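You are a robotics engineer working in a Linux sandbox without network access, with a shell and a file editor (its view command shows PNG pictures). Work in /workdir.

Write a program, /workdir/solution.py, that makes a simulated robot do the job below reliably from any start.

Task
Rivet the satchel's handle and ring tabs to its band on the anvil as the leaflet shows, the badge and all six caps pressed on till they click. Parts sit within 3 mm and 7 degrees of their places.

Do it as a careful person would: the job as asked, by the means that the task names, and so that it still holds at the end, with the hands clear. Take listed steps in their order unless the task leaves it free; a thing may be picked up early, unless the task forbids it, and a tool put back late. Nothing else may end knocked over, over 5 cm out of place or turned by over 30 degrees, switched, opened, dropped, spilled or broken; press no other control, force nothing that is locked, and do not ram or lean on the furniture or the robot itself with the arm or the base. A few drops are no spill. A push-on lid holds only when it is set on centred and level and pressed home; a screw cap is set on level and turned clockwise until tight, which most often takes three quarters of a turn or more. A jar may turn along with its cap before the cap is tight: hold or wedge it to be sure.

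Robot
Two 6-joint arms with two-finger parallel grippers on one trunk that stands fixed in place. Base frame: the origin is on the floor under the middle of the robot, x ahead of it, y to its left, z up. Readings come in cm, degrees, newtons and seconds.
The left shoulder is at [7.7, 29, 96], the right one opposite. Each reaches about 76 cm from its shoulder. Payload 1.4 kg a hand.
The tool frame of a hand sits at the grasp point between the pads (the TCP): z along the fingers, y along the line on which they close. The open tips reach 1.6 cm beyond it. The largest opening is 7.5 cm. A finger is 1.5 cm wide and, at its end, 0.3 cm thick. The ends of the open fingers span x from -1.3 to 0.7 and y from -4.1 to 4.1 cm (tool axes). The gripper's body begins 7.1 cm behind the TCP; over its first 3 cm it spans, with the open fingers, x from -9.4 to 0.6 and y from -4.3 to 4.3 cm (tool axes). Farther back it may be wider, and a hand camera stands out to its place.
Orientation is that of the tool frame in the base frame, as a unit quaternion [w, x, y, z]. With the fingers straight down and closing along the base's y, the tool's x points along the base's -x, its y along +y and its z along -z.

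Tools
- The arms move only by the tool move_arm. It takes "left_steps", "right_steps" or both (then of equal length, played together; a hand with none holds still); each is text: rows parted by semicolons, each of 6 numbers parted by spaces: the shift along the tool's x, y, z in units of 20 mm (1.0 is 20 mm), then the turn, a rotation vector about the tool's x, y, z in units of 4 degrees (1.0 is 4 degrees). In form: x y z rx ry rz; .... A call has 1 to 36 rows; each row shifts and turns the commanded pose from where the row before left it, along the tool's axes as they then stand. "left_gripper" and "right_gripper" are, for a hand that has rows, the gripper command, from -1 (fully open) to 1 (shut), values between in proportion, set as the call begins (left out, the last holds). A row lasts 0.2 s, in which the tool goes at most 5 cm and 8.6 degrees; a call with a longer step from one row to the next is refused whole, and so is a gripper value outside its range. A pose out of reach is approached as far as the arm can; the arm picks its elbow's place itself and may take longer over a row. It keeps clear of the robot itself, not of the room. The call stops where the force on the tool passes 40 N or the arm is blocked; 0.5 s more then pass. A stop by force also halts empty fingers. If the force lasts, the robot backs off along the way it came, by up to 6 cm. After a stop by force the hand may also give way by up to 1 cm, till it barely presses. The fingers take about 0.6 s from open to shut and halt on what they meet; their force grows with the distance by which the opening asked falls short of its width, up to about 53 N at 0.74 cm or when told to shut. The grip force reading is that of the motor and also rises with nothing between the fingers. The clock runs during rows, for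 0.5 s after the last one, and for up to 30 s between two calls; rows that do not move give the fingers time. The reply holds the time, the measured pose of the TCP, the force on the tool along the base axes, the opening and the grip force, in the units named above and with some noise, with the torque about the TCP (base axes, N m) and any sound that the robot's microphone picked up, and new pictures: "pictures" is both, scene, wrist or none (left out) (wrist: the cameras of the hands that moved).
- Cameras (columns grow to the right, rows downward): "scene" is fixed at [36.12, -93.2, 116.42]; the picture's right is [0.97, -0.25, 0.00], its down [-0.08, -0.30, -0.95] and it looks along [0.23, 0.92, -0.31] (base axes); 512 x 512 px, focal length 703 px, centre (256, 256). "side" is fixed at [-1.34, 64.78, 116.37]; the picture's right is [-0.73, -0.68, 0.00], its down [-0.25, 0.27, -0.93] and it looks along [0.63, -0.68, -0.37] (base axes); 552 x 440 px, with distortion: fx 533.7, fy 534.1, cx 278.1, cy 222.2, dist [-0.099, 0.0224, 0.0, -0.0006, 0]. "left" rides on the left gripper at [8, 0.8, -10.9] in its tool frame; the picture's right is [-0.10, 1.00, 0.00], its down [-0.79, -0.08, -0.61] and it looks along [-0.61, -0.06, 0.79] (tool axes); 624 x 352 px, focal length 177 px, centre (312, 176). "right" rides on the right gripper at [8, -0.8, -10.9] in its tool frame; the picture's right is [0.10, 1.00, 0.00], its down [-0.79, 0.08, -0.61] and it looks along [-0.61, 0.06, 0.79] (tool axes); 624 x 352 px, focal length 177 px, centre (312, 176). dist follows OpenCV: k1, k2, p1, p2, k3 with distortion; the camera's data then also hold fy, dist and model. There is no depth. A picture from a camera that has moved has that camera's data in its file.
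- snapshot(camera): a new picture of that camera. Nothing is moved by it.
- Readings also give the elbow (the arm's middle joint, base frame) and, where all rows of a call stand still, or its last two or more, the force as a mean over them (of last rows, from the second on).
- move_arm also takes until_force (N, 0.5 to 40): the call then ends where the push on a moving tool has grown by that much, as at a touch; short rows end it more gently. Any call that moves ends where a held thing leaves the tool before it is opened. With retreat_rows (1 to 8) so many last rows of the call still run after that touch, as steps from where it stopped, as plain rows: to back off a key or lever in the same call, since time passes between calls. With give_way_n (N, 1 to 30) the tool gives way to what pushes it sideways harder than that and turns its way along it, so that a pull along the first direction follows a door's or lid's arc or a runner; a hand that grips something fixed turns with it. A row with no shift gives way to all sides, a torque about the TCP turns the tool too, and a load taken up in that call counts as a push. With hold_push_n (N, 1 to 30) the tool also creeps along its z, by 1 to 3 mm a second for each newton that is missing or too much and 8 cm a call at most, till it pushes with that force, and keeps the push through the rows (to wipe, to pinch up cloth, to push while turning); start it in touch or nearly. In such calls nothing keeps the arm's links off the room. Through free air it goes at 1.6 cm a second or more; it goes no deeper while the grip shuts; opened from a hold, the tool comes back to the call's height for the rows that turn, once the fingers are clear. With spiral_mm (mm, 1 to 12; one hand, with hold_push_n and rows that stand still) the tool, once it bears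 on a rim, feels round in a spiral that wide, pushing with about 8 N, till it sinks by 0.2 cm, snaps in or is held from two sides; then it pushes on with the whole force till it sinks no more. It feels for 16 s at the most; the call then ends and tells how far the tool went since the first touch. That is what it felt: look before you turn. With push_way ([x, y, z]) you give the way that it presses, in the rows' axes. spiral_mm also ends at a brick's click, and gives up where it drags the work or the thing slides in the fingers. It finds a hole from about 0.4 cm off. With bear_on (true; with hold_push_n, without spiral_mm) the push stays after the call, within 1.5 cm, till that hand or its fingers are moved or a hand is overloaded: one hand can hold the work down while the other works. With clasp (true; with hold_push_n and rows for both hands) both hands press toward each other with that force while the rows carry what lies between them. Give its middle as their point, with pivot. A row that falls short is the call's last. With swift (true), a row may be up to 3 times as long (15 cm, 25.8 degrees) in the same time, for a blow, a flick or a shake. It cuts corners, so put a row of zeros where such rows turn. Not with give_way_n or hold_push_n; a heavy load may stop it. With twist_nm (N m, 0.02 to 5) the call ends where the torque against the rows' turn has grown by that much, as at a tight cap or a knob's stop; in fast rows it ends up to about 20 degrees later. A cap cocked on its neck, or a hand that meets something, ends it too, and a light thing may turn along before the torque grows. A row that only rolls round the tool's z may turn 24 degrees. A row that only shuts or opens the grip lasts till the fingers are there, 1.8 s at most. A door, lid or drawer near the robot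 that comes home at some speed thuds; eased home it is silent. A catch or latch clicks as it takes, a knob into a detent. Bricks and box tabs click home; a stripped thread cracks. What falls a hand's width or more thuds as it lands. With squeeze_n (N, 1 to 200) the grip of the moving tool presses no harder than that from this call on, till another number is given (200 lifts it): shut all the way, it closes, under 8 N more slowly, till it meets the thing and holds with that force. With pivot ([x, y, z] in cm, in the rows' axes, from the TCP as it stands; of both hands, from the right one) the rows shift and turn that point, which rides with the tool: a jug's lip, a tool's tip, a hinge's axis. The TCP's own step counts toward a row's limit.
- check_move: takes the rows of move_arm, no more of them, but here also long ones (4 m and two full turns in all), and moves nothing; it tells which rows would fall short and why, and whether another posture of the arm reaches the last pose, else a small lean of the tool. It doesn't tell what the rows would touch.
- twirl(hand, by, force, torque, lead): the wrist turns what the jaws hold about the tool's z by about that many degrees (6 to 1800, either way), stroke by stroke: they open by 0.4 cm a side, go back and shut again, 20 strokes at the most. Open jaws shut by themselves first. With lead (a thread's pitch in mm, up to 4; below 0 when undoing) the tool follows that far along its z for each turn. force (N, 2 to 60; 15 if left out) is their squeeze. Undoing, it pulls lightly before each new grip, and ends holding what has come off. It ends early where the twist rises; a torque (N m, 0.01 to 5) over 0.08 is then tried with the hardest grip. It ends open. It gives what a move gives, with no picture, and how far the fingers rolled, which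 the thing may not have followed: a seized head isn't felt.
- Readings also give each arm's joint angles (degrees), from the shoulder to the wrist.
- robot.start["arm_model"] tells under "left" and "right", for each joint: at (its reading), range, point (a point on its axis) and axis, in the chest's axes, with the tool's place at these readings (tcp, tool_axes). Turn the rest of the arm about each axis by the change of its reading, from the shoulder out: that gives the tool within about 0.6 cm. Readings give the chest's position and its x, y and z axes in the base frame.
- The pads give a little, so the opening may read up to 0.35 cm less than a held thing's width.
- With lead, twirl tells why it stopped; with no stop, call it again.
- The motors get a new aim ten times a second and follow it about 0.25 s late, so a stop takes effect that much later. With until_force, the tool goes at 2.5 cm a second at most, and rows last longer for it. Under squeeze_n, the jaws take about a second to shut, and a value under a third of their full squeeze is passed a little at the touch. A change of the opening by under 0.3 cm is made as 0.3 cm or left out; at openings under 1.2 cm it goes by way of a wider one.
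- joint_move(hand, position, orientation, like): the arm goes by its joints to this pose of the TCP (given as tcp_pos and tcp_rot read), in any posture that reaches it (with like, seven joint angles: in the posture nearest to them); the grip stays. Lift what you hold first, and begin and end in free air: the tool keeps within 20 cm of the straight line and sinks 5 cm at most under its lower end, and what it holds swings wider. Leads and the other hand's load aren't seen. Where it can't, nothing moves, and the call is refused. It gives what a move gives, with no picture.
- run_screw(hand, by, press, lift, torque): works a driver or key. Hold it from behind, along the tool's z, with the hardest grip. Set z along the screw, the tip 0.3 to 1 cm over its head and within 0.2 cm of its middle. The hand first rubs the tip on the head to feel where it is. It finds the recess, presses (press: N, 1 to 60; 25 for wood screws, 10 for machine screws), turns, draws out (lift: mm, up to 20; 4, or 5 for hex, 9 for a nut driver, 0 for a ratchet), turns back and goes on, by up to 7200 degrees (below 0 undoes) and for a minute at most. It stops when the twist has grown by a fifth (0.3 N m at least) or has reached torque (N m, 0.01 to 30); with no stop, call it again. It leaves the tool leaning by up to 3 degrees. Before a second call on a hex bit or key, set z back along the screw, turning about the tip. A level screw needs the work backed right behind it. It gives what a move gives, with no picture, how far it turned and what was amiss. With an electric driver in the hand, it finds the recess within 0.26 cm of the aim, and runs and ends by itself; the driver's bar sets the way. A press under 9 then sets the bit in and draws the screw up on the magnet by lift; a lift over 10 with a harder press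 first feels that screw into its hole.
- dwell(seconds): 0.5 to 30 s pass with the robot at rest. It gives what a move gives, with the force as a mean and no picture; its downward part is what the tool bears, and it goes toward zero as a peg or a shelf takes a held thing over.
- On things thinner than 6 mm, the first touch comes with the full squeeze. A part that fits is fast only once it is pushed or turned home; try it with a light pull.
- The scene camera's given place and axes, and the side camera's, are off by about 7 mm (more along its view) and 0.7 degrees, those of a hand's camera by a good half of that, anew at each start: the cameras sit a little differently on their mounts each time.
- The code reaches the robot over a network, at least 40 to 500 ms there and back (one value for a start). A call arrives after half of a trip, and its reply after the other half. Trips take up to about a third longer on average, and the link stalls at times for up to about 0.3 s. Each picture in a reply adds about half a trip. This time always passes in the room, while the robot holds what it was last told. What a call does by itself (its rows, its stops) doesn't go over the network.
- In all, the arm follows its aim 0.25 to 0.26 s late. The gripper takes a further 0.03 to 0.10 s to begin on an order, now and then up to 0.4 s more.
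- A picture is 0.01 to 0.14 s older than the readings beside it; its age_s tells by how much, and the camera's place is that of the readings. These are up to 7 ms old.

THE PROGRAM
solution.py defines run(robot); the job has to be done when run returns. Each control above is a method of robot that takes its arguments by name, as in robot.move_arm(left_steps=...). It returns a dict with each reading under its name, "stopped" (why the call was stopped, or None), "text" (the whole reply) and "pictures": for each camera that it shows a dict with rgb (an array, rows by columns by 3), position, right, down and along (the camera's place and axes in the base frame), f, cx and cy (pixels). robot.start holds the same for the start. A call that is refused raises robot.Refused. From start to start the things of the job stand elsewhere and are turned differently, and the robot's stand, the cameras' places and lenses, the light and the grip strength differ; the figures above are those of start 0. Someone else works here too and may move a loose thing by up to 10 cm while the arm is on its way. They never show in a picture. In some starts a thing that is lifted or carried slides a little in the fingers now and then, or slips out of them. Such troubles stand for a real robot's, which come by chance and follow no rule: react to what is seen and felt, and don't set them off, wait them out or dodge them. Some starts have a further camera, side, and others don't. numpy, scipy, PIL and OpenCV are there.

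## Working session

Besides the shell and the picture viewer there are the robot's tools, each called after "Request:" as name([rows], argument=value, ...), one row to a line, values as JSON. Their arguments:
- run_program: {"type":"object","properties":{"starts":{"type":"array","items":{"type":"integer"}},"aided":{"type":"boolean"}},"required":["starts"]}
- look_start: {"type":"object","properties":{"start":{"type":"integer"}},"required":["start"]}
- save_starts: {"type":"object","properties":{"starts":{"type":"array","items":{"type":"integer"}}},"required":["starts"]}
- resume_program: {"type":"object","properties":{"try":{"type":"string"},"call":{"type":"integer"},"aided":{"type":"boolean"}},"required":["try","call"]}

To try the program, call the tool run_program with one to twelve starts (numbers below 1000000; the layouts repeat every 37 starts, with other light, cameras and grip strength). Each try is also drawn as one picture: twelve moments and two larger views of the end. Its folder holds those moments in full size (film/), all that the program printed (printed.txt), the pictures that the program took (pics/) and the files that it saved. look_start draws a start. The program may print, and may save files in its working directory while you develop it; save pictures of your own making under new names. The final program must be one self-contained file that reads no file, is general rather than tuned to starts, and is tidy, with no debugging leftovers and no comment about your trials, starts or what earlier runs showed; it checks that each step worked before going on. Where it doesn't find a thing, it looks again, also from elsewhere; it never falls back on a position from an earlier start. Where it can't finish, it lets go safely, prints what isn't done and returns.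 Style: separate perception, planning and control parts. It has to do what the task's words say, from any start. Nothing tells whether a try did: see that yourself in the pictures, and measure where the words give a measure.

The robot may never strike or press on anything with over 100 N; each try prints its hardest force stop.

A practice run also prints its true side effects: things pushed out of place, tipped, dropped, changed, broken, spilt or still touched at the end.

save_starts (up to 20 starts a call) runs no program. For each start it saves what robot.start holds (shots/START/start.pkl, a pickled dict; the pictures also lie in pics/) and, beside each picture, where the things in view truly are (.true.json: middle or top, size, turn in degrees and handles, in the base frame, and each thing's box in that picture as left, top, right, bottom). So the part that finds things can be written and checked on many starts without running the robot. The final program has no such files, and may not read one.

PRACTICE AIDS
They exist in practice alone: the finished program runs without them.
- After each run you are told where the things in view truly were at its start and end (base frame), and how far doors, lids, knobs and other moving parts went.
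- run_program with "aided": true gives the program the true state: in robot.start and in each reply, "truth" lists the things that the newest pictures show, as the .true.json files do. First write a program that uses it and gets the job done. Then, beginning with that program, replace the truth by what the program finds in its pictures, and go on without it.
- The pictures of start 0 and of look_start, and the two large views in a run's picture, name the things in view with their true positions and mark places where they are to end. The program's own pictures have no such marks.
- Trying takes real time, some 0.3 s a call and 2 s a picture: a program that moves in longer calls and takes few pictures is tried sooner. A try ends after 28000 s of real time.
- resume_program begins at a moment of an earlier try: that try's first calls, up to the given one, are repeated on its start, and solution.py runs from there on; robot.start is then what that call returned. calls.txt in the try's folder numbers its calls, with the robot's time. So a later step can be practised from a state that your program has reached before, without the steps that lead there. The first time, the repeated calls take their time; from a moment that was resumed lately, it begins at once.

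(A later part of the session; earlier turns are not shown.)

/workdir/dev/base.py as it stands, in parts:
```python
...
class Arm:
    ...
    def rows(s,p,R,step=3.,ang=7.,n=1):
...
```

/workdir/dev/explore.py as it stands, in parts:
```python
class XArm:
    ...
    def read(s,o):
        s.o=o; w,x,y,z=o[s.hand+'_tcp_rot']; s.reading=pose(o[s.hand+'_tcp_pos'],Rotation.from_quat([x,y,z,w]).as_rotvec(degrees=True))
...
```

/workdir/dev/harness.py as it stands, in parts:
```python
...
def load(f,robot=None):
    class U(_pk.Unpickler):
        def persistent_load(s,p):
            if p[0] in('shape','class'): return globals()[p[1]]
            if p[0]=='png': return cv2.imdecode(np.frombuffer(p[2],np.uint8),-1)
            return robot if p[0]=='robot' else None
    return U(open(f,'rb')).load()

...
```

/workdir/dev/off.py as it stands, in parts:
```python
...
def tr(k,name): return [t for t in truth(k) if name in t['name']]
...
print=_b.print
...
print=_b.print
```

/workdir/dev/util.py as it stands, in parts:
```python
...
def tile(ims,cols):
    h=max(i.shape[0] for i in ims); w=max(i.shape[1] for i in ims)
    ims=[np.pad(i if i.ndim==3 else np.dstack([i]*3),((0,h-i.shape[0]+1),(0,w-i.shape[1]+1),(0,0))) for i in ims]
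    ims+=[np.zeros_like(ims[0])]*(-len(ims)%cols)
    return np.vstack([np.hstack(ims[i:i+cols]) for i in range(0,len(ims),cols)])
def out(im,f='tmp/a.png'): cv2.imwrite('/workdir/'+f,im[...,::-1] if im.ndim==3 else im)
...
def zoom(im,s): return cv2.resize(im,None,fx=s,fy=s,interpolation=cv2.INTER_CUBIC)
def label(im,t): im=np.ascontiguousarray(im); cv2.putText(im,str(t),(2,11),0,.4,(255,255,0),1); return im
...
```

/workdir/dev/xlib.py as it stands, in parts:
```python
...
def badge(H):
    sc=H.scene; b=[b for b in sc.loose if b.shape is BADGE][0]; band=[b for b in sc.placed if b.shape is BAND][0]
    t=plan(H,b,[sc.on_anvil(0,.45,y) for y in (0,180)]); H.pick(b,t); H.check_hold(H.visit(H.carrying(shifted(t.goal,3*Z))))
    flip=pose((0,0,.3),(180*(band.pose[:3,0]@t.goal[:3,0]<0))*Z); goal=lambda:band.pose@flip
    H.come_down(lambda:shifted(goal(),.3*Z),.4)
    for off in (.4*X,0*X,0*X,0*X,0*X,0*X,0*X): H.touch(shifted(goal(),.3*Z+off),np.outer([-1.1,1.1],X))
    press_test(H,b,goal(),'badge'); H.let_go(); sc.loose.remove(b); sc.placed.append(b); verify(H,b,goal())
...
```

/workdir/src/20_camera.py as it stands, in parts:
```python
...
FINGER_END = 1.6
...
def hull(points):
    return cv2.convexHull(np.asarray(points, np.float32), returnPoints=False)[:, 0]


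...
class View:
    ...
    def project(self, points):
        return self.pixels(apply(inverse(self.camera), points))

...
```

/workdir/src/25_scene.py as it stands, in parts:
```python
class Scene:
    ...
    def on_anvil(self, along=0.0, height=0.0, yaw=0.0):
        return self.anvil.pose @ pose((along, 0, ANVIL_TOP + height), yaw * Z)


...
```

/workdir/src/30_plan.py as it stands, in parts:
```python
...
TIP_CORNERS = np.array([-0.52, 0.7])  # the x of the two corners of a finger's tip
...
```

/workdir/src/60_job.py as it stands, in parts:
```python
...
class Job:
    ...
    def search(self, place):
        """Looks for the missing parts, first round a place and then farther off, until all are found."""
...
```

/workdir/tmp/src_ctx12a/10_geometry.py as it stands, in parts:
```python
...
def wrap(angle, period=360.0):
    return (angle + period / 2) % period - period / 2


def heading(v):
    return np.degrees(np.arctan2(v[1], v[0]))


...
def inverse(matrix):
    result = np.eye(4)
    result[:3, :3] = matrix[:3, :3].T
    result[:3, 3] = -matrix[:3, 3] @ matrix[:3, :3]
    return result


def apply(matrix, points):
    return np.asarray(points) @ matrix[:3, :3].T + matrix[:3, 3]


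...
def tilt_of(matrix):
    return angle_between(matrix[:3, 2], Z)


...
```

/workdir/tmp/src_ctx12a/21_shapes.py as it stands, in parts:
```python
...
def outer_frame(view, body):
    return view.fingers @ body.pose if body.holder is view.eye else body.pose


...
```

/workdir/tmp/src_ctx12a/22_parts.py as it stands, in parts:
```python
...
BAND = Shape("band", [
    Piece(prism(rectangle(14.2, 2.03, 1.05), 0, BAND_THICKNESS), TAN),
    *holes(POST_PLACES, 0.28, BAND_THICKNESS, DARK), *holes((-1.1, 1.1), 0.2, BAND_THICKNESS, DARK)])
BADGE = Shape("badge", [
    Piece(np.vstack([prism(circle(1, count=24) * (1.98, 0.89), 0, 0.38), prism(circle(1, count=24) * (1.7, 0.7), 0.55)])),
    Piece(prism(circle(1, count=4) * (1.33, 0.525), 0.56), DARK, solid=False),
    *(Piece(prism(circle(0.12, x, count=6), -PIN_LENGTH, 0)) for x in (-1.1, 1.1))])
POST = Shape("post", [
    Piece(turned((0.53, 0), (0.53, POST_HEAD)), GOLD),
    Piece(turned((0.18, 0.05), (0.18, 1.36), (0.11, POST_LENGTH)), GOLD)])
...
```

View /workdir/tmp/a.png

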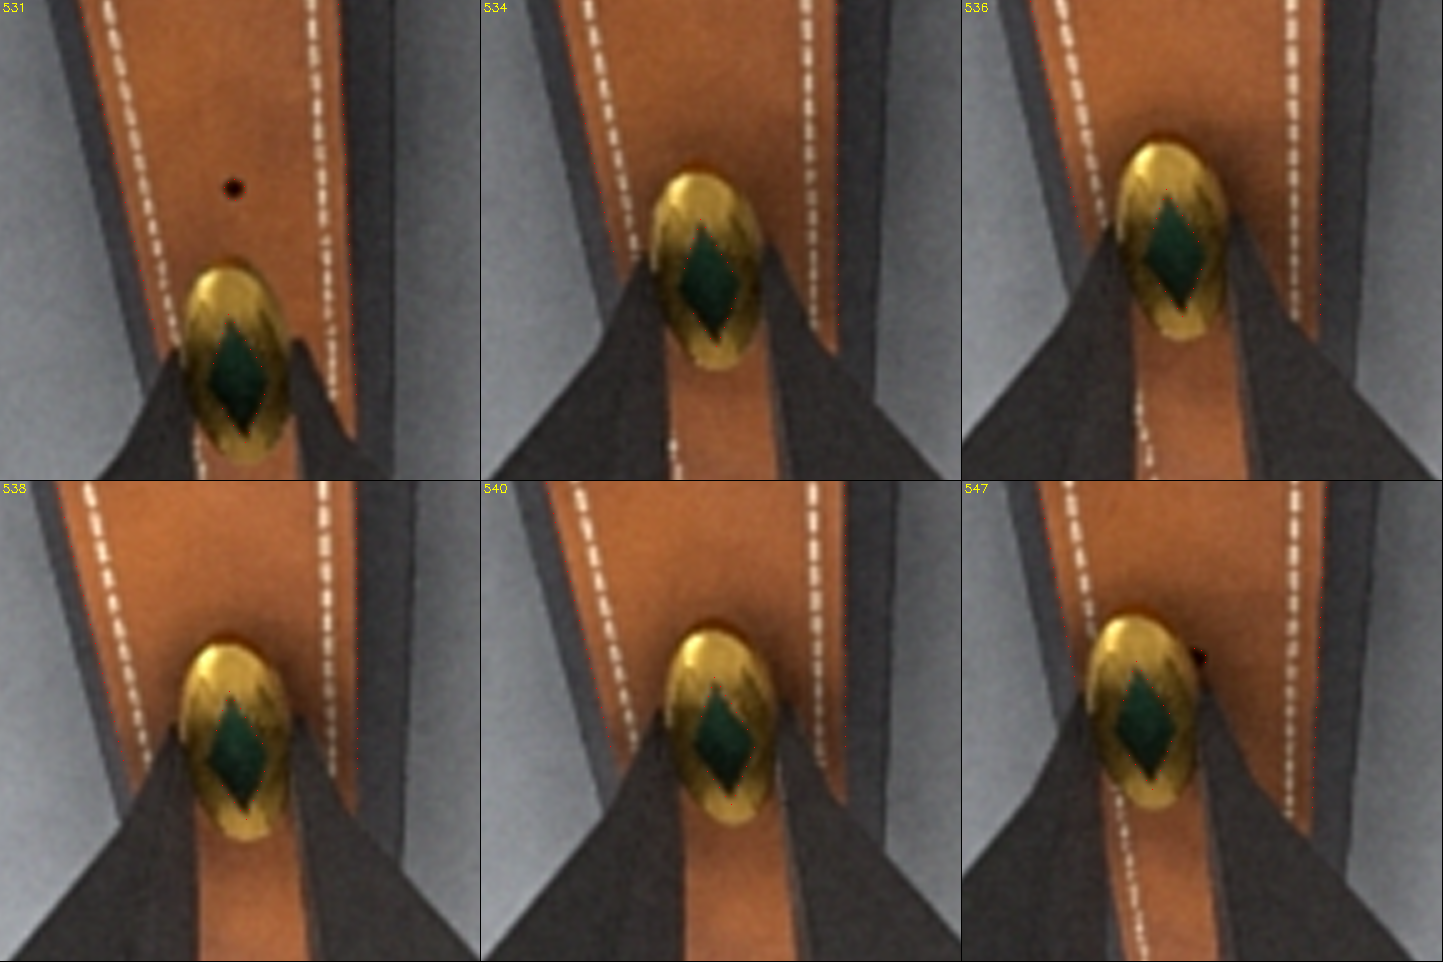

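```bash
cd /workdir && cat > tmp/bd2.py <<'E'
exec(open('/workdir/dev/off.py').read())
import re
for f in sorted(glob.glob('/workdir/runs/0[34]*/dev.txt')):
    run=f.split('/')[3]; k=int(run.split('start')[1])%37
    L=open(f).read().split('\n')
    tb=tr(k,'oval badge'); td=tr(k,'leather band')
    band=None; res=None; cur=None
    for i,l in enumerate(L):
        m=re.search(r'az (-?\d+)->(-?\d+)',l)
        if l.startswith('PLAN band') and m: band=(band or 0)+int(m[2])-int(m[1])
        if l.startswith('RELAY band') and m: band=(band or 0)+int(m[2])-int(m[1])
        if l.startswith('PLAN badge') and m and res is None: cur=int(m[2])-int(m[1])
        if cur is not None and res is None and ('DABS badge' in l or 'does not go into' in l): res=l.strip()[:40]
    if cur is not None: print(run,k,'badge',[(t['yaw'],t.get('size')) for t in tb][:1],'turn',cur,'-> %d'%(wrap(tb[0]['yaw']+cur) if tb else 999),'| band %d'%wrap(td[0]['yaw']+(band or 0)),res)
E
python3 tmp/bd2.py
```

```text
036_start5 5 badge [] turn 75 -> 999 | band -90 DABS badge left 5
037_start3 3 badge [] turn 0 -> 999 | band -91 DABS badge left 10
037_start4 4 badge [] turn -7 -> 999 | band -90 DABS badge right 2
040_start0 0 badge [] turn 33 -> 999 | band -90 DABS badge right 1
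040_start1 1 badge [] turn -13 -> 999 | band -89 TROUBLE the badge does not go into its p
040_start13 13 badge [] turn -21 -> 999 | band -90 DABS badge left 2
040_start2 2 badge [] turn 32 -> 999 | band -91 DABS badge left 5
040_start3 3 badge [] turn 0 -> 999 | band -91 DABS badge left 2
040_start4 4 badge [] turn -8 -> 999 | band -90 DABS badge right 2
040_start5 5 badge [] turn -9 -> 999 | band -90 DABS badge left 18
040_start8 8 badge [] turn -33 -> 999 | band -90 TROUBLE the badge does not go into its p
040_start9 9 badge [] turn -154 -> 999 | band -90 DABS badge left 5
042_start16 16 badge [] turn -11 -> 999 | band -88 DABS badge left 1
042_start2 2 badge [] turn 32 -> 999 | band -90 TROUBLE the badge does not go into its p
042_start25 25 badge [(-141.0, [4.0, 1.8, 0.9])] turn 7 -> -134 | band -135 DABS badge right 2
042_start3 3 badge [] turn 0 -> 999 | band -91 DABS badge left 1
042_start4 4 badge [] turn -8 -> 999 | band -90 TROUBLE the badge does not go into its p
042_start5 5 badge [] turn -8 -> 999 | band -90 TROUBLE the badge does not go into its p
042_start9 9 badge [] turn -157 -> 999 | band -90 DABS badge left 1
045_start10 10 badge [] turn -8 -> 999 | band -89 DABS badge right 1
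045_start13 13 badge [] turn -21 -> 999 | band -90 DABS badge left 2
045_start3 3 badge [] turn 0 -> 999 | band -91 TROUBLE the badge does not go into its p
045_start6 6 badge [] turn -28 -> 999 | band -168 DABS badge left 1
045_start9 9 badge [] turn -154 -> 999 | band -90 DABS badge left 2
046_start37 0 badge [] turn 34 -> 999 | band -90 DABS badge right 11
046_start39 2 badge [] turn 31 -> 999 | band -90 TROUBLE the badge does not go into its p
046_start45 8 badge [] turn -33 -> 999 | band -90 DABS badge left 1
046_start48 11 badge [] turn 5 -> 999 | band -91 TROUBLE the badge does not go into its p
046_start62 25 badge [(-141.0, [4.0, 1.8, 0.9])] turn 6 -> -135 | band -135 DABS badge right 1
046_start65 28 badge [] turn -1 -> 999 | band -90 DABS badge right 19
```

```bash
cd /workdir && cat > tmp/z2.py <<'E'
exec(open('/workdir/dev/off.py').read())
# zoom with overlay: RUN along half n...
ims=[]; al=float(sys.argv[2]); h=int(sys.argv[3])
for n in map(int,sys.argv[4:]):
    S=load('/workdir/runs/%s/v/%04d.pkl'%(sys.argv[1],n)); v=S['v']; sc=S['sc']
    c=np.clip(v.project(sc.on_anvil(al,.8)[:3,3]),h,[624-h,352-h]).astype(int); s=max(1,480//(2*h))
    B=[b for b in sc.placed if b.shape in (BAND,BADGE)]+([S['held']] if S['held'] else [])
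    im=zoom(v.raw,s).copy()
    for b in B:
        for p in b.shape.pieces:
            uv=v.project(apply(outer_frame(v,b),p.corners)); uv=uv[hull(uv)]
            cv2.polylines(im,[(((uv+.5)*s-.5)*16).astype(np.int32)],True,(255,255,255) if b.shape is BAND else (0,255,255),1,cv2.LINE_AA,4)
    ims.append(label(im[(c[1]-h)*s:(c[1]+h)*s,(c[0]-h)*s:(c[0]+h)*s],n))
out(tile(ims,3))
E
python3 tmp/z2.py 046_start39 0 30 536 538 547 560 573 611
```

```text
(no output)
```

View /workdir/tmp/a.png

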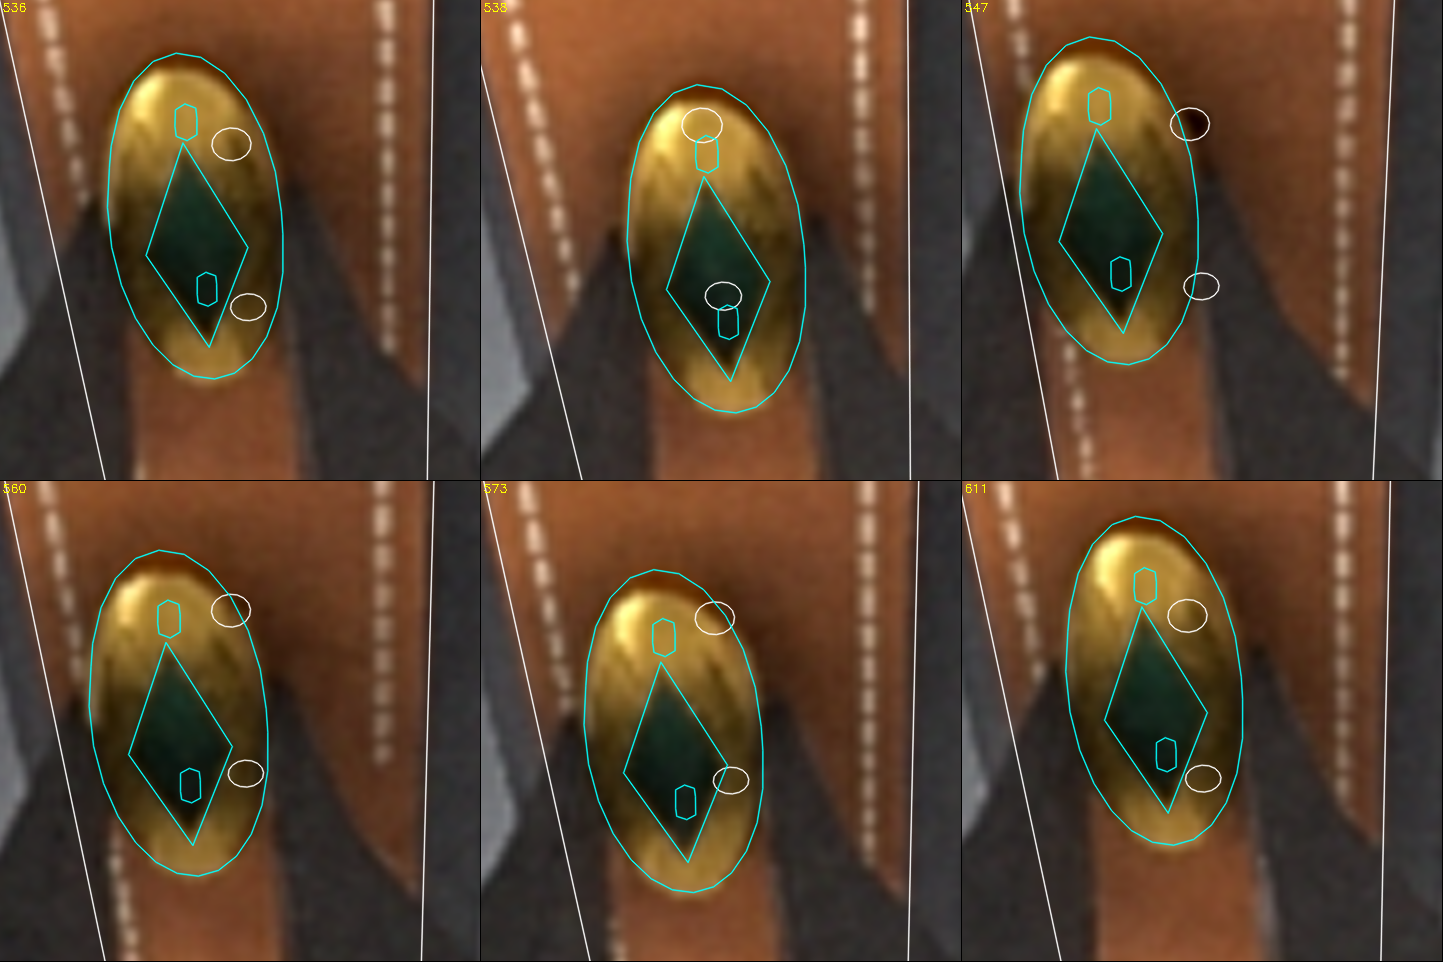

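```bash
cd /workdir && cat > tmp/bd3.py <<'E'
exec(open('/workdir/dev/off.py').read())
run=sys.argv[1]
for f in sorted(glob.glob('/workdir/runs/%s/v/*.pkl'%run)):
    n=int(f[-8:-4])
    if not int(sys.argv[2])<=n<=int(sys.argv[3]): continue
    S=load(f); v=S['v']; sc=S['sc']; h=S['held']
    band=[b for b in sc.placed if b.shape is BAND][0]
    A=inverse(sc.on_anvil(0,0))
    posts=np.array([apply(A,b.place) for b in sc.placed if b.shape is POST])
    print(n,'band',apply(A,band.place),'%.2f'%wrap(heading((A@band.pose)[:3,0]),180),'posts',(posts.mean(0))[:2],'badge',h and apply(A,outer_frame(v,h)[:3,3]),'slack',v.slack)
E
python3 tmp/bd3.py 046_start39 515 590
```

```text
515 band [0.06 0.09 0.83] -0.07 posts [0.08 0.02] badge None slack [ 0.09  0.08  0.05 -0.01 -0.01 -0.28]
517 band [0.06 0.09 0.83] -0.07 posts [0.08 0.05] badge None slack [-0.02  0.09  0.09  0.01  0.08 -0.09]
519 band [0.06 0.09 0.83] -0.07 posts [-0.03  0.08] badge None slack [ 0.13 -0.09 -0.04 -0.02  0.15 -0.09]
521 band [0.06 0.09 0.83] -0.07 posts [-0.03  0.07] badge None slack [ 0.04 -0.01 -0.01 -0.    0.    0.01]
524 band [-0.05  0.12  0.15] 0.55 posts [-0.02  0.03] badge None slack [-0.02  0.08  0.17  0.07  0.03 -0.05]
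526 band [-0.02  0.12  0.15] 0.54 posts [-0.02  0.03] badge None slack [-0.06  0.12  0.18  0.09  0.14 -0.01]
529 band [-0.02  0.13  0.15] 0.54 posts [-0.01  0.03] badge None slack [-0.08  0.13  0.2   0.11  0.13  0.02]
531 band [-0.06  0.04  0.15] 0.56 posts [-0.01  0.04] badge [-0.51  0.18  3.56] slack [-0.    0.13  0.12 -0.04  0.01 -0.02]
534 band [-0.04  0.04  0.15] 0.43 posts [-0.02  0.04] badge [0.23 0.29 1.56] slack [-0.01  0.1   0.1  -0.07 -0.01  0.  ]
536 band [-0.03  0.05  0.15] 0.27 posts [-0.01  0.05] badge [0.25 0.49 0.57] slack [-0.07  0.08  0.06 -0.05  0.04  0.03]
537 band [-0.09  0.06  0.15] 0.18 posts [-0.    0.04] badge [ 0.02 -0.1   0.75] slack [-0.03  0.06  0.07 -0.02  0.01  0.06]
538 band [0.15 0.12 0.15] -0.07 posts [0.01 0.05] badge [-0.09  0.09  0.76] slack [-0.01  0.07  0.06 -0.04  0.03  0.01]
539 band [0.07 0.02 0.15] -0.07 posts [0.01 0.06] badge [0.04 0.06 0.7 ] slack [-0.07  0.07  0.05 -0.04  0.06  0.02]
540 band [ 0.11 -0.01  0.15] -0.10 posts [0.01 0.05] badge [0.11 0.   0.71] slack [-0.07  0.06  0.05 -0.03  0.11  0.03]
541 band [0.15 0.06 0.15] -0.09 posts [0.02 0.04] badge [0.14 0.11 0.72] slack [-0.05  0.08  0.08 -0.05  0.06  0.02]
542 band [ 0.09 -0.01  0.15] 0.07 posts [0.03 0.04] badge [0.03 0.02 0.72] slack [-0.02  0.08  0.1  -0.02  0.02  0.03]
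543 band [ 0.12 -0.03  0.15] -0.02 posts [0.03 0.04] badge [0.1  0.02 0.71] slack [-0.05  0.07  0.05 -0.06  0.06  0.02]
544 band [0.21 0.12 0.15] -0.13 posts [0.04 0.06] badge [ 0.05 -0.06  0.75] slack [-0.08  0.08  0.06 -0.06  0.04  0.1 ]
547 band [0.24 0.12 0.15] -0.08 posts [0.04 0.06] badge [0.75 0.99 0.91] slack [-0.06  0.15  0.07 -0.08 -0.07 -0.03]
549 band [0.23 0.11 0.15] -0.07 posts [0.04 0.06] badge [0.56 0.8  0.76] slack [-0.06  0.08  0.06 -0.06  0.05  0.01]
550 band [0.16 0.05 0.15] 0.19 posts [0.04 0.05] badge [0.15 0.08 0.73] slack [-0.05  0.08  0.08 -0.02  0.04  0.02]
551 band [0.11 0.11 0.15] -0.12 posts [0.04 0.05] badge [0.1  0.15 0.74] slack [-0.07  0.1   0.1  -0.03  0.06  0.06]
552 band [0.01 0.02 0.15] 0.02 posts [0.05 0.04] badge [0.   0.05 0.74] slack [-0.08  0.08  0.07 -0.05  0.07 -0.01]
553 band [ 0.04 -0.04  0.15] -0.27 posts [0.04 0.01] badge [0.05 0.01 0.73] slack [-0.05  0.1   0.07 -0.07  0.08 -0.05]
554 band [0.07 0.   0.15] -0.13 posts [0.04 0.04] badge [0.04 0.03 0.74] slack [-0.09  0.13  0.1  -0.06  0.04  0.04]
555 band [0.11 0.1  0.15] -0.09 posts [0.05 0.05] badge [-0.03 -0.09  0.78] slack [-0.06  0.09  0.06 -0.07  0.01 -0.01]
556 band [0.2  0.12 0.15] -0.09 posts [0.05 0.06] badge [0.18 0.15 0.74] slack [-0.08  0.09  0.07 -0.06  0.06  0.04]
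557 band [0.19 0.04 0.15] -0.06 posts [0.06 0.06] badge [0.15 0.05 0.72] slack [-0.03  0.07  0.08 -0.02  0.08  0.  ]
560 band [0.21 0.07 0.15] -0.06 posts [0.06 0.06] badge [0.49 0.67 1.07] slack [-0.08  0.19  0.08 -0.1  -0.07 -0.04]
562 band [0.22 0.1  0.15] 0.07 posts [0.07 0.06] badge [0.32 0.52 0.77] slack [-0.04  0.11  0.06 -0.08  0.06 -0.05]
563 band [0.14 0.05 0.15] -0.00 posts [0.07 0.03] badge [0.13 0.07 0.76] slack [-0.06  0.09  0.09 -0.05  0.07  0.01]
564 band [0.08 0.11 0.15] -0.07 posts [0.08 0.05] badge [0.06 0.14 0.77] slack [-0.1   0.09  0.06 -0.06  0.05 -0.02]
565 band [0.1  0.13 0.15] -0.17 posts [0.08 0.05] badge [-0.05 -0.07  0.78] slack [-0.12  0.1   0.05 -0.09  0.08  0.01]
566 band [0.17 0.13 0.15] -0.13 posts [0.08 0.06] badge [0.2  0.16 0.76] slack [-0.05  0.1   0.06 -0.06  0.06  0.04]
567 band [0.1  0.09 0.15] 0.09 posts [0.08 0.06] badge [0.1  0.13 0.75] slack [-0.03  0.09  0.07 -0.03  0.03 -0.03]
568 band [0.06 0.03 0.15] -0.17 posts [0.09 0.03] badge [0.04 0.02 0.78] slack [-0.05  0.09  0.06 -0.06  0.04 -0.02]
569 band [0.13 0.12 0.15] -0.09 posts [0.09 0.06] badge [0.15 0.15 0.78] slack [-0.07  0.1   0.04 -0.08  0.05 -0.01]
570 band [0.1  0.01 0.15] -0.06 posts [0.1  0.02] badge [0.1  0.01 0.79] slack [-0.03  0.1   0.07 -0.09  0.03 -0.04]
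573 band [0.11 0.04 0.15] -0.08 posts [0.09 0.03] badge [0.27 0.54 1.08] slack [-0.11  0.19  0.07 -0.09 -0.08 -0.04]
575 band [0.13 0.09 0.15] -0.04 posts [0.1  0.05] badge [0.25 0.53 0.78] slack [-0.09  0.08  0.05 -0.06  0.07  0.01]
576 band [0.12 0.05 0.15] -0.13 posts [0.09 0.02] badge [0.16 0.08 0.78] slack [-0.08  0.08  0.08 -0.05  0.06  0.02]
577 band [0.05 0.1  0.15] -0.16 posts [0.09 0.06] badge [0.06 0.12 0.79] slack [-0.15  0.08  0.04 -0.06  0.09  0.01]
578 band [0.13 0.12 0.15] -0.19 posts [0.09 0.05] badge [-0.08 -0.21  0.81] slack [-0.05  0.09  0.04 -0.07  0.08 -0.03]
579 band [0.13 0.12 0.15] -0.11 posts [0.09 0.06] badge [0.14 0.16 0.8 ] slack [-0.06  0.08  0.04 -0.08  0.04 -0.02]
580 band [0.09 0.07 0.15] -0.03 posts [0.08 0.05] badge [0.07 0.09 0.8 ] slack [-0.08  0.09  0.08 -0.06  0.05 -0.01]
581 band [0.16 0.13 0.15] -0.22 posts [0.09 0.06] badge [ 0.09 -0.03  0.81] slack [-0.09  0.07  0.02 -0.08  0.05  0.02]
582 band [ 0.1  -0.01  0.15] -0.19 posts [0.08 0.03] badge [0.28 0.27 0.81] slack [-0.08  0.07  0.06 -0.05  0.07  0.03]
583 band [-0.   -0.11  0.15] -0.17 posts [ 0.08 -0.  ] badge [ 0.05 -0.1   0.79] slack [-0.08  0.08  0.07 -0.05  0.06  0.  ]
586 band [0.2  0.16 0.15] 0.32 posts [0.05 0.05] badge [-0.18 15.46  1.94] slack [-0.09  0.1   0.17  0.08  0.09  0.01]
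589 band [0.18 0.19 0.15] 0.32 posts [0.03 0.05] badge [-0.3  15.49 -0.79] slack [-0.15  0.09  0.19  0.07  0.11  0.03]
```

```bash
cd /workdir && cat > tmp/bd4.py <<'E'
exec(open('/workdir/dev/off.py').read())
import re
for run in sorted(glob.glob('/workdir/runs/04[256]*')):
    T=open(run+'/dev.txt').read()
    if 'PLAN badge' not in T: continue
    m=re.search(r'STEP DONE the band.*?call (\d+)',T); n0=int(m[1]); rows=[]
    for f in sorted(glob.glob(run+'/v/*.pkl')):
        n=int(f[-8:-4])
        if not n0<n<n0+26: continue
        try: S=load(f)
        except Exception as e: continue
        h=S['held']; v=S['v']; sc=S['sc']
        if h is None or h.shape is not BADGE: continue
        tips=apply(inverse(h.pose),np.array([[x,0,FINGER_END] for x in TIP_CORNERS]))
        band=[b for b in sc.placed if b.shape is BAND][0]; A=inverse(band.pose)
        P=A@outer_frame(v,h)
        rows.append('%d tip %.2f z %.2f (%.2f,%.2f) p%.0f'%(n,tips[:,2].min(),P[2,3]-.3,P[0,3],P[1,3],tilt_of(P)))
    i=T.find('PLAN badge'); r=re.search(r'DABS badge.*|does not go into its',T[i:])
    print(run[14:],r and r[0]); print('    ',' | '.join(rows[:1]+rows[2:9]))
E
python3 tmp/bd4.py
```

```text
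042_start16 DABS badge left 1
     397 tip -0.08 z 3.05 (0.37,-0.15) p0 | 402 tip -0.08 z 0.29 (-0.46,-0.32) p0 | 403 tip -0.10 z 0.16 (-0.05,-0.01) p0 | 404 tip -0.10 z 0.15 (-0.02,-0.01) p0 | 405 tip -0.10 z 0.15 (-0.02,-0.03) p0 | 406 tip -0.10 z 0.29 (-0.16,-0.18) p0 | 407 tip -0.10 z 0.21 (-0.00,0.00) p1 | 408 tip -0.10 z 0.29 (-0.27,0.01) p1
042_start2 does not go into its
     515 tip -0.05 z 3.28 (0.38,-0.11) p1 | 520 tip -0.05 z 0.17 (-0.31,-0.44) p0 | 521 tip -0.25 z 0.26 (-0.02,-0.04) p0 | 522 tip -0.22 z 1.59 (0.45,-0.16) p1 | 523 tip -0.21 z -0.10 (-0.09,-0.20) p1 | 524 tip -0.22 z -0.10 (-0.17,-0.21) p1 | 525 tip -0.22 z -0.10 (-0.03,0.07) p1 | 526 tip -0.22 z -0.11 (-0.06,-0.06) p1
042_start25 DABS badge right 2
     623 tip 0.03 z 3.16 (-0.08,-0.03) p0 | 628 tip 0.03 z 0.29 (0.44,-0.07) p0 | 629 tip -0.01 z 0.35 (-0.36,0.32) p1 | 630 tip 0.01 z 0.32 (-0.03,0.21) p1 | 631 tip 0.00 z 0.33 (-0.05,0.19) p1 | 632 tip -0.00 z 0.29 (0.13,-0.04) p1 | 633 tip -0.01 z 0.17 (-0.08,-0.01) p1 | 634 tip -0.01 z 0.32 (-0.09,0.35) p1
042_start3 DABS badge left 1
     328 tip 0.10 z 3.31 (0.18,0.26) p0 | 333 tip 0.11 z 0.14 (-0.17,-0.67) p0 | 334 tip -0.08 z 0.32 (0.23,0.20) p0 | 335 tip -0.05 z 0.15 (0.01,-0.02) p0 | 336 tip -0.05 z 0.28 (0.09,0.17) p0 | 337 tip -0.05 z 0.19 (-0.00,-0.04) p0 | 338 tip -0.06 z 0.32 (0.21,0.15) p0 | 339 tip -0.06 z 0.28 (0.13,0.19) p0
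042_start4 does not go into its
     484 tip -0.08 z 3.22 (0.14,0.11) p0 | 489 tip -0.07 z 0.23 (0.32,-0.37) p0 | 490 tip -0.16 z 0.32 (-0.02,0.25) p0 | 491 tip -0.14 z 0.17 (-0.02,-0.03) p0 | 492 tip -0.14 z 0.16 (-0.01,-0.04) p0 | 493 tip -0.14 z 0.30 (0.30,-0.13) p0 | 494 tip -0.14 z 0.30 (0.17,0.14) p0 | 495 tip -0.14 z 0.30 (0.06,0.21) p0
042_start5 does not go into its
     345 tip -0.06 z 3.12 (-0.27,0.31) p0 | 350 tip -0.06 z 0.29 (-0.06,-0.53) p0 | 351 tip -0.07 z 0.29 (0.39,0.14) p0 | 352 tip -0.07 z 0.29 (0.32,-0.05) p0 | 353 tip -0.07 z 0.28 (0.05,-0.07) p0 | 354 tip -0.07 z 0.16 (-0.01,0.13) p1 | 355 tip -0.09 z 0.17 (0.05,0.16) p0 | 356 tip -0.09 z 0.28 (0.12,-0.08) p0
042_start9 DABS badge left 1
     439 tip -0.01 z 2.90 (-0.13,-0.07) p0 | 444 tip -0.01 z 0.19 (-0.25,-0.34) p0 | 445 tip -0.08 z 0.24 (-0.12,0.13) p0 | 446 tip -0.07 z 0.22 (-0.04,0.33) p0 | 447 tip -0.07 z 0.23 (-0.10,0.16) p0 | 448 tip -0.07 z 0.23 (-0.09,0.19) p0 | 449 tip -0.07 z 0.09 (0.04,-0.01) p0 | 450 tip -0.07 z 0.22 (0.14,0.38) p0
045_start10 DABS badge right 1
     295 tip -0.05 z 3.23 (0.13,0.17) p1 | 300 tip -0.05 z 0.27 (0.26,-0.43) p0 | 301 tip -0.12 z 0.18 (0.03,-0.04) p0
045_start13 DABS badge left 2
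     314 tip 0.06 z 3.22 (0.10,0.10) p0 | 319 tip 0.06 z 0.16 (-0.42,-0.56) p0 | 320 tip -0.11 z 0.33 (0.04,0.25) p0 | 321 tip -0.10 z 0.16 (-0.01,-0.04) p0
045_start3 does not go into its
     307 tip -0.06 z 2.99 (-0.25,0.02) p0 | 312 tip -0.06 z 0.15 (-0.13,-0.46) p0 | 313 tip -0.22 z 0.28 (0.01,-0.05) p0 | 314 tip -0.22 z 0.27 (0.02,0.02) p0 | 315 tip -0.22 z 1.30 (0.36,0.94) p2 | 318 tip -0.23 z 0.58 (-0.27,-0.71) p1 | 320 tip -0.22 z 0.32 (-0.05,-0.34) p1 | 321 tip -0.25 z 0.31 (-0.00,-0.03) p1
045_start6 DABS badge left 1
     441 tip 0.02 z 3.17 (0.14,0.08) p0 | 446 tip 0.02 z 0.22 (-0.22,-0.40) p0 | 447 tip -0.10 z 0.21 (0.01,-0.04) p0
045_start9 DABS badge left 2
     393 tip 0.03 z 3.29 (-0.10,0.22) p0 | 398 tip 0.03 z 0.16 (-0.21,-0.51) p0 | 399 tip -0.16 z 0.33 (0.10,0.19) p0 | 400 tip -0.15 z 0.20 (0.00,-0.02) p0
046_start37 DABS badge right 11
     396 tip -0.06 z 3.36 (-0.39,0.17) p0 | 401 tip -0.06 z 0.23 (0.35,-0.38) p0 | 402 tip -0.17 z 0.33 (0.19,0.19) p0 | 403 tip -0.13 z 0.23 (-0.08,-0.04) p0 | 404 tip -0.13 z 0.24 (-0.07,-0.04) p0 | 405 tip -0.14 z 0.24 (-0.08,-0.03) p0 | 406 tip -0.13 z 0.24 (-0.05,-0.05) p0 | 407 tip -0.14 z 0.23 (-0.05,-0.01) p0
046_start39 does not go into its
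     531 tip 0.03 z 3.11 (0.44,-0.14) p0 | 536 tip 0.02 z 0.12 (-0.29,-0.44) p0 | 537 tip -0.18 z 0.30 (-0.11,0.16) p0 | 538 tip -0.18 z 0.31 (0.23,0.03) p0 | 539 tip -0.18 z 0.25 (0.04,-0.03) p0 | 540 tip -0.18 z 0.26 (0.00,-0.01) p0 | 541 tip -0.18 z 0.27 (0.02,-0.05) p0 | 542 tip -0.18 z 0.27 (0.06,-0.03) p0
046_start45 DABS badge left 1
     524 tip 0.05 z 3.14 (0.07,0.09) p0 | 529 tip 0.04 z 0.19 (-0.23,-0.38) p0 | 530 tip -0.07 z 0.15 (0.03,-0.03) p0
046_start48 does not go into its
     400 tip -0.07 z 3.21 (0.08,0.17) p0 | 405 tip -0.08 z 0.18 (-0.25,-0.49) p0 | 406 tip -0.23 z 0.31 (0.12,0.20) p1 | 407 tip -0.22 z 0.31 (0.07,-0.03) p1 | 408 tip -0.22 z 0.30 (0.05,-0.02) p0 | 409 tip -0.22 z 0.31 (0.03,0.03) p0 | 410 tip -0.22 z 0.30 (0.02,-0.02) p0 | 411 tip -0.22 z 0.30 (0.04,-0.03) p0
046_start62 DABS badge right 1
     486 tip 0.14 z 3.11 (0.00,0.11) p0 | 491 tip 0.14 z 0.28 (0.49,-0.15) p0 | 492 tip 0.06 z 0.21 (-0.08,0.01) p0
046_start65 DABS badge right 19
     434 tip -0.05 z 3.24 (-0.22,-0.01) p0 | 439 tip -0.06 z 0.29 (0.30,-0.56) p0 | 440 tip -0.12 z 0.35 (0.01,0.25) p1 | 441 tip -0.11 z 0.33 (-0.08,-0.01) p0 | 442 tip -0.11 z 0.33 (-0.08,-0.01) p0 | 443 tip -0.11 z 0.33 (-0.09,-0.04) p0 | 444 tip -0.11 z 0.34 (-0.07,-0.00) p0 | 445 tip -0.11 z 0.34 (-0.10,-0.00) p0
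```

```bash
cd /workdir && cat tmp/lg.py; python3 tmp/lg.py 046_start62 490 494 right; python3 tmp/lg.py 045_start10 299 303 right; python3 tmp/lg.py 046_start48 502 507 left;  python3 tmp/lg.py 046_start65 448 455 right; python3 tmp/lg.py 045_start3 313 316 left; python3 tmp/lg.py 042_start2 520 523 left
```

```text
import sys,re
d,lo,hi,hand=sys.argv[1],int(sys.argv[2]),int(sys.argv[3]),sys.argv[4]
T=open('/workdir/runs/%s/log.txt'%d).read().split('## ')[1:]
for t in T:
    n=int(t.split()[0])
    if lo<=n<=hi:
        L=t.split('\n'); g=lambda k:next((l.split(':',1)[1].strip() for l in L if l.startswith(k)),'')
        print(L[0][:90],'|',g('time_s'),g(hand+'_tcp_pos'),g(hand+'_ft_force'),g(hand+'_grip_width'),g(hand+'_grasp_force'),[l[:100] for l in L[1:] if l and not l.startswith(('left','right','chest','time','stops so'))])
490 move_arm {}  | 1467.9 [56.86, -2.83, 79.83] [1.1, 0.0, -0.5] 1.68 26.8 []
491 move_arm {'pictures': 'wrist'}  | 1472.1 [56.77, -2.85, 79.32] [-0.6, 0.9, 1.5] 1.68 27.1 []
492 move_arm {'pictures': 'wrist'}  | 1478.0 [57.39, -2.5, 79.19] [-1.0, -0.9, 2.7] 1.68 27.4 []
493 move_arm {'right_gripper': 0.31199999999999994}  | 1479.7 [58.22, -2.37, 80.64] [-2.1, -0.6, 0.3] 2.58 0.0 ['stopped in row 4 (right hand): the force on the tool passed its limit at 40 N (the readings are from']
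494 move_arm {}  | 1482.2 [57.52, -2.68, 81.59] [0.3, 0.8, -0.4] 2.58 0.0 []
299 move_arm {}  | 918.0 [42.17, -6.27, 79.21] [0.5, 0.0, 0.2] 1.68 27.9 []
300 move_arm {'pictures': 'wrist'}  | 921.3 [42.16, -6.22, 78.88] [0.2, 0.0, 4.1] 1.68 28.1 []
301 move_arm {'pictures': 'wrist'}  | 925.7 [42.63, -5.85, 78.76] [0.2, 0.2, 4.4] 1.68 28.3 []
302 move_arm {'right_gripper': 0.31199999999999994}  | 927.9 [42.71, -5.89, 78.79] [1.0, 0.2, 0.6] 2.58 0.0 []
303 move_arm {}  | 928.7 [42.42, -5.86, 78.88] [-0.9, 0.1, -0.9] 2.58 0.0 ['stopped in row 1 (right hand): the force on the tool passed its limit at 40 N (the readings are from']
502 move_arm {'pictures': 'wrist'}  | 1546.2 [47.19, 4.08, 78.86] [0.6, -1.2, 4.4] 1.68 28.3 []
503 move_arm {'pictures': 'wrist'}  | 1550.8 [47.22, 4.01, 78.87] [-1.4, 0.2, 1.4] 1.68 28.1 []
504 move_arm {}  | 1553.1 [46.25, 4.66, 78.97] [0.6, -1.7, 0.5] 1.68 27.8 []
505 move_arm {}  | 1554.5 [46.73, 4.66, 79.34] [0.3, 1.2, 0.4] 1.68 28.2 ['stopped in row 3 (left hand): the force on the tool passed its limit at 40 N (the readings are from ']
506 move_arm {'pictures': 'wrist'}  | 1555.7 [46.23, 4.62, 79.13] [-0.4, 0.3, 0.0] 1.68 28.6 []
507 move_arm {}  | 1557.4 [46.3, 4.43, 79.08] [-0.1, 0.3, 1.4] 1.68 28.5 []
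448 move_arm {}  | 1496.1 [51.67, -1.75, 79.29] [-0.3, 0.3, -0.3] 1.66 28.7 []
449 move_arm {}  | 1497.6 [51.58, -1.82, 79.33] [0.2, 0.8, -1.2] 1.66 28.0 []
450 move_arm {'pictures': 'wrist'}  | 1499.1 [51.65, -1.59, 79.72] [0.3, -0.2, 1.0] 1.66 27.9 ['stopped in row 3 (right hand): the force on the tool passed its limit at 40 N (the readings are from']
451 move_arm {}  | 1501.1 [51.67, -1.6, 79.31] [1.6, 0.4, -0.5] 1.66 28.3 []
452 move_arm {'pictures': 'wrist'}  | 1505.2 [51.9, -1.62, 79.15] [-0.9, 0.3, 3.4] 1.66 28.5 []
453 move_arm {'pictures': 'wrist'}  | 1507.0 [52.98, -1.44, 80.87] [0.4, -0.6, 0.1] 1.66 28.6 ['stopped in row 2 (right hand): the force on the tool passed its limit at 40 N (the readings are from']
454 move_arm {}  | 1509.7 [51.93, -1.59, 81.33] [-0.1, 0.0, 0.0] 1.66 28.4 []
455 move_arm {}  | 1511.5 [52.32, -1.11, 81.29] [-0.3, -0.7, 0.1] 1.66 28.3 []
313 move_arm {'pictures': 'wrist'}  | 936.8 [47.47, 7.91, 78.78] [-0.6, -0.1, 2.8] 1.68 28.8 []
314 move_arm {'pictures': 'wrist'}  | 940.8 [47.51, 7.92, 78.79] [0.2, -0.3, 3.6] 1.68 29.5 []
315 move_arm {'pictures': 'wrist'}  | 944.2 [48.28, 7.63, 79.85] [0.1, -0.9, -0.3] 1.68 29.5 ['stopped in row 12 (left hand): the force on the tool passed its limit at 40 N (the readings are from']
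316 move_arm {}  | 946.3 [46.23, 8.54, 78.92] [0.4, 0.2, 0.1] 1.68 29.2 []
520 move_arm {'pictures': 'wrist'}  | 1801.6 [46.65, 7.88, 79.2] [-0.2, 0.2, 2.7] 1.67 26.4 []
521 move_arm {'pictures': 'wrist'}  | 1806.2 [47.14, 7.48, 79.14] [0.2, -0.1, 2.8] 1.67 26.8 []
522 move_arm {'pictures': 'wrist'}  | 1808.0 [47.07, 7.15, 80.43] [-1.5, 0.5, 1.3] 1.67 26.3 ['stopped in row 2 (left hand): the force on the tool passed its limit at 40 N (the readings are from ']
523 move_arm {'pictures': 'wrist'}  | 1811.7 [47.07, 7.69, 78.69] [-1.9, -0.2, 5.5] 1.67 26.3 []
```

```bash
cd /workdir && awk '/^## 493 /,/^## 495 /' runs/046_start62/log.txt | cut -c1-400; ls runs/046_start62 runs/046_start62/film | head -40
```

```text
## 493 move_arm {'right_gripper': 0.31199999999999994} 
time_s: 1479.7
left_tcp_pos: [23.74, 41.97, 97.51]
left_tcp_rot: [-0.028, -0.153, 0.988, 0.008]
left_ft_force: [-0.7, -0.1, 0.7]
left_ft_torque: [-0.03, 0.01, -0.04]
left_grip_width: 4.84
left_grasp_force: 0.1
left_joint angles: [-29.9, -1.0, 0.0, 107.3, 76.3, 92.0, -12.3]
left_elbow: [7.3, 30.81, 122.41]
right_tcp_pos: [58.22, -2.37, 80.64]
right_tcp_rot: [0.308, -0.346, 0.877, 0.125]
right_ft_force: [-2.1, -0.6, 0.3]
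right_ft_torque: [-0.02, -0.02, -0.04]
right_grip_width: 2.58
right_grasp_force: 0.0
right_joint angles: [25.7, 56.7, 0.0, 66.2, 19.7, 78.8, -13.5]
right_elbow: [27.7, -19.5, 110.5]
right joints allow a turn about the tool's z of: [130.0, -100.0]
chest position: [-0.0, 0.03, 96.0]
chest axes: [[1.0, 0.0, 0.0], [0.0, 1.0, 0.0], [0.0, 0.0, 1.0]]
stops so far: 1, the hardest at 40 N
stopped in row 4 (right hand): the force on the tool passed its limit at 40 N (the readings are from after the stop); the commanded pose is now the measured one
## 494 move_arm {} 
time_s: 1482.2
left_tcp_pos: [23.74, 41.96, 97.51]
left_tcp_rot: [-0.028, -0.153, 0.988, 0.008]
left_ft_force: [0.2, -0.3, -0.9]
left_mean force: [0.14, 0.32, -0.05]
left_ft_torque: [0.01, 0.0, -0.02]
left_grip_width: 4.84
left_grasp_force: 0.2
left_joint angles: [-29.9, -1.0, 0.0, 107.3, 76.3, 92.0, -12.3]
left_elbow: [7.3, 30.81, 122.41]
right_tcp_pos: [57.52, -2.68, 81.59]
right_tcp_rot: [0.284, -0.346, 0.885, 0.124]
right_ft_force: [0.3, 0.8, -0.4]
right_mean force: [-0.81, -0.45, -0.78]
right_ft_torque: [-0.03, 0.0, 0.02]
right_grip_width: 2.58
right_grasp_force: 0.0
right_joint angles: [25.7, 56.4, 0.0, 63.4, 25.7, 78.7, -13.5]
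right_elbow: [27.6, -19.61, 110.58]
right joints allow a turn about the tool's z of: [130.0, -100.0]
chest position: [-0.0, 0.03, 96.0]
chest axes: [[1.0, 0.0, 0.0], [0.0, 1.0, 0.0], [0.0, 0.0, 1.0]]
stops so far: 1, the hardest at 40 N
## 495 check_move {} 
runs/046_start62:
calls.txt
dev.txt
end.pkl
film
film.png
log.txt
pics
printed.txt
solution.py
survey.pkl
v

runs/046_start62/film:
00_0s.png
01_62s.png
02_201s.png
03_333s.png
04_531s.png
05_815s.png
06_1245s.png
07_1536s.png
08_1890s.png
09_2336s.png
10_3192s.png
11_3605s.png
```

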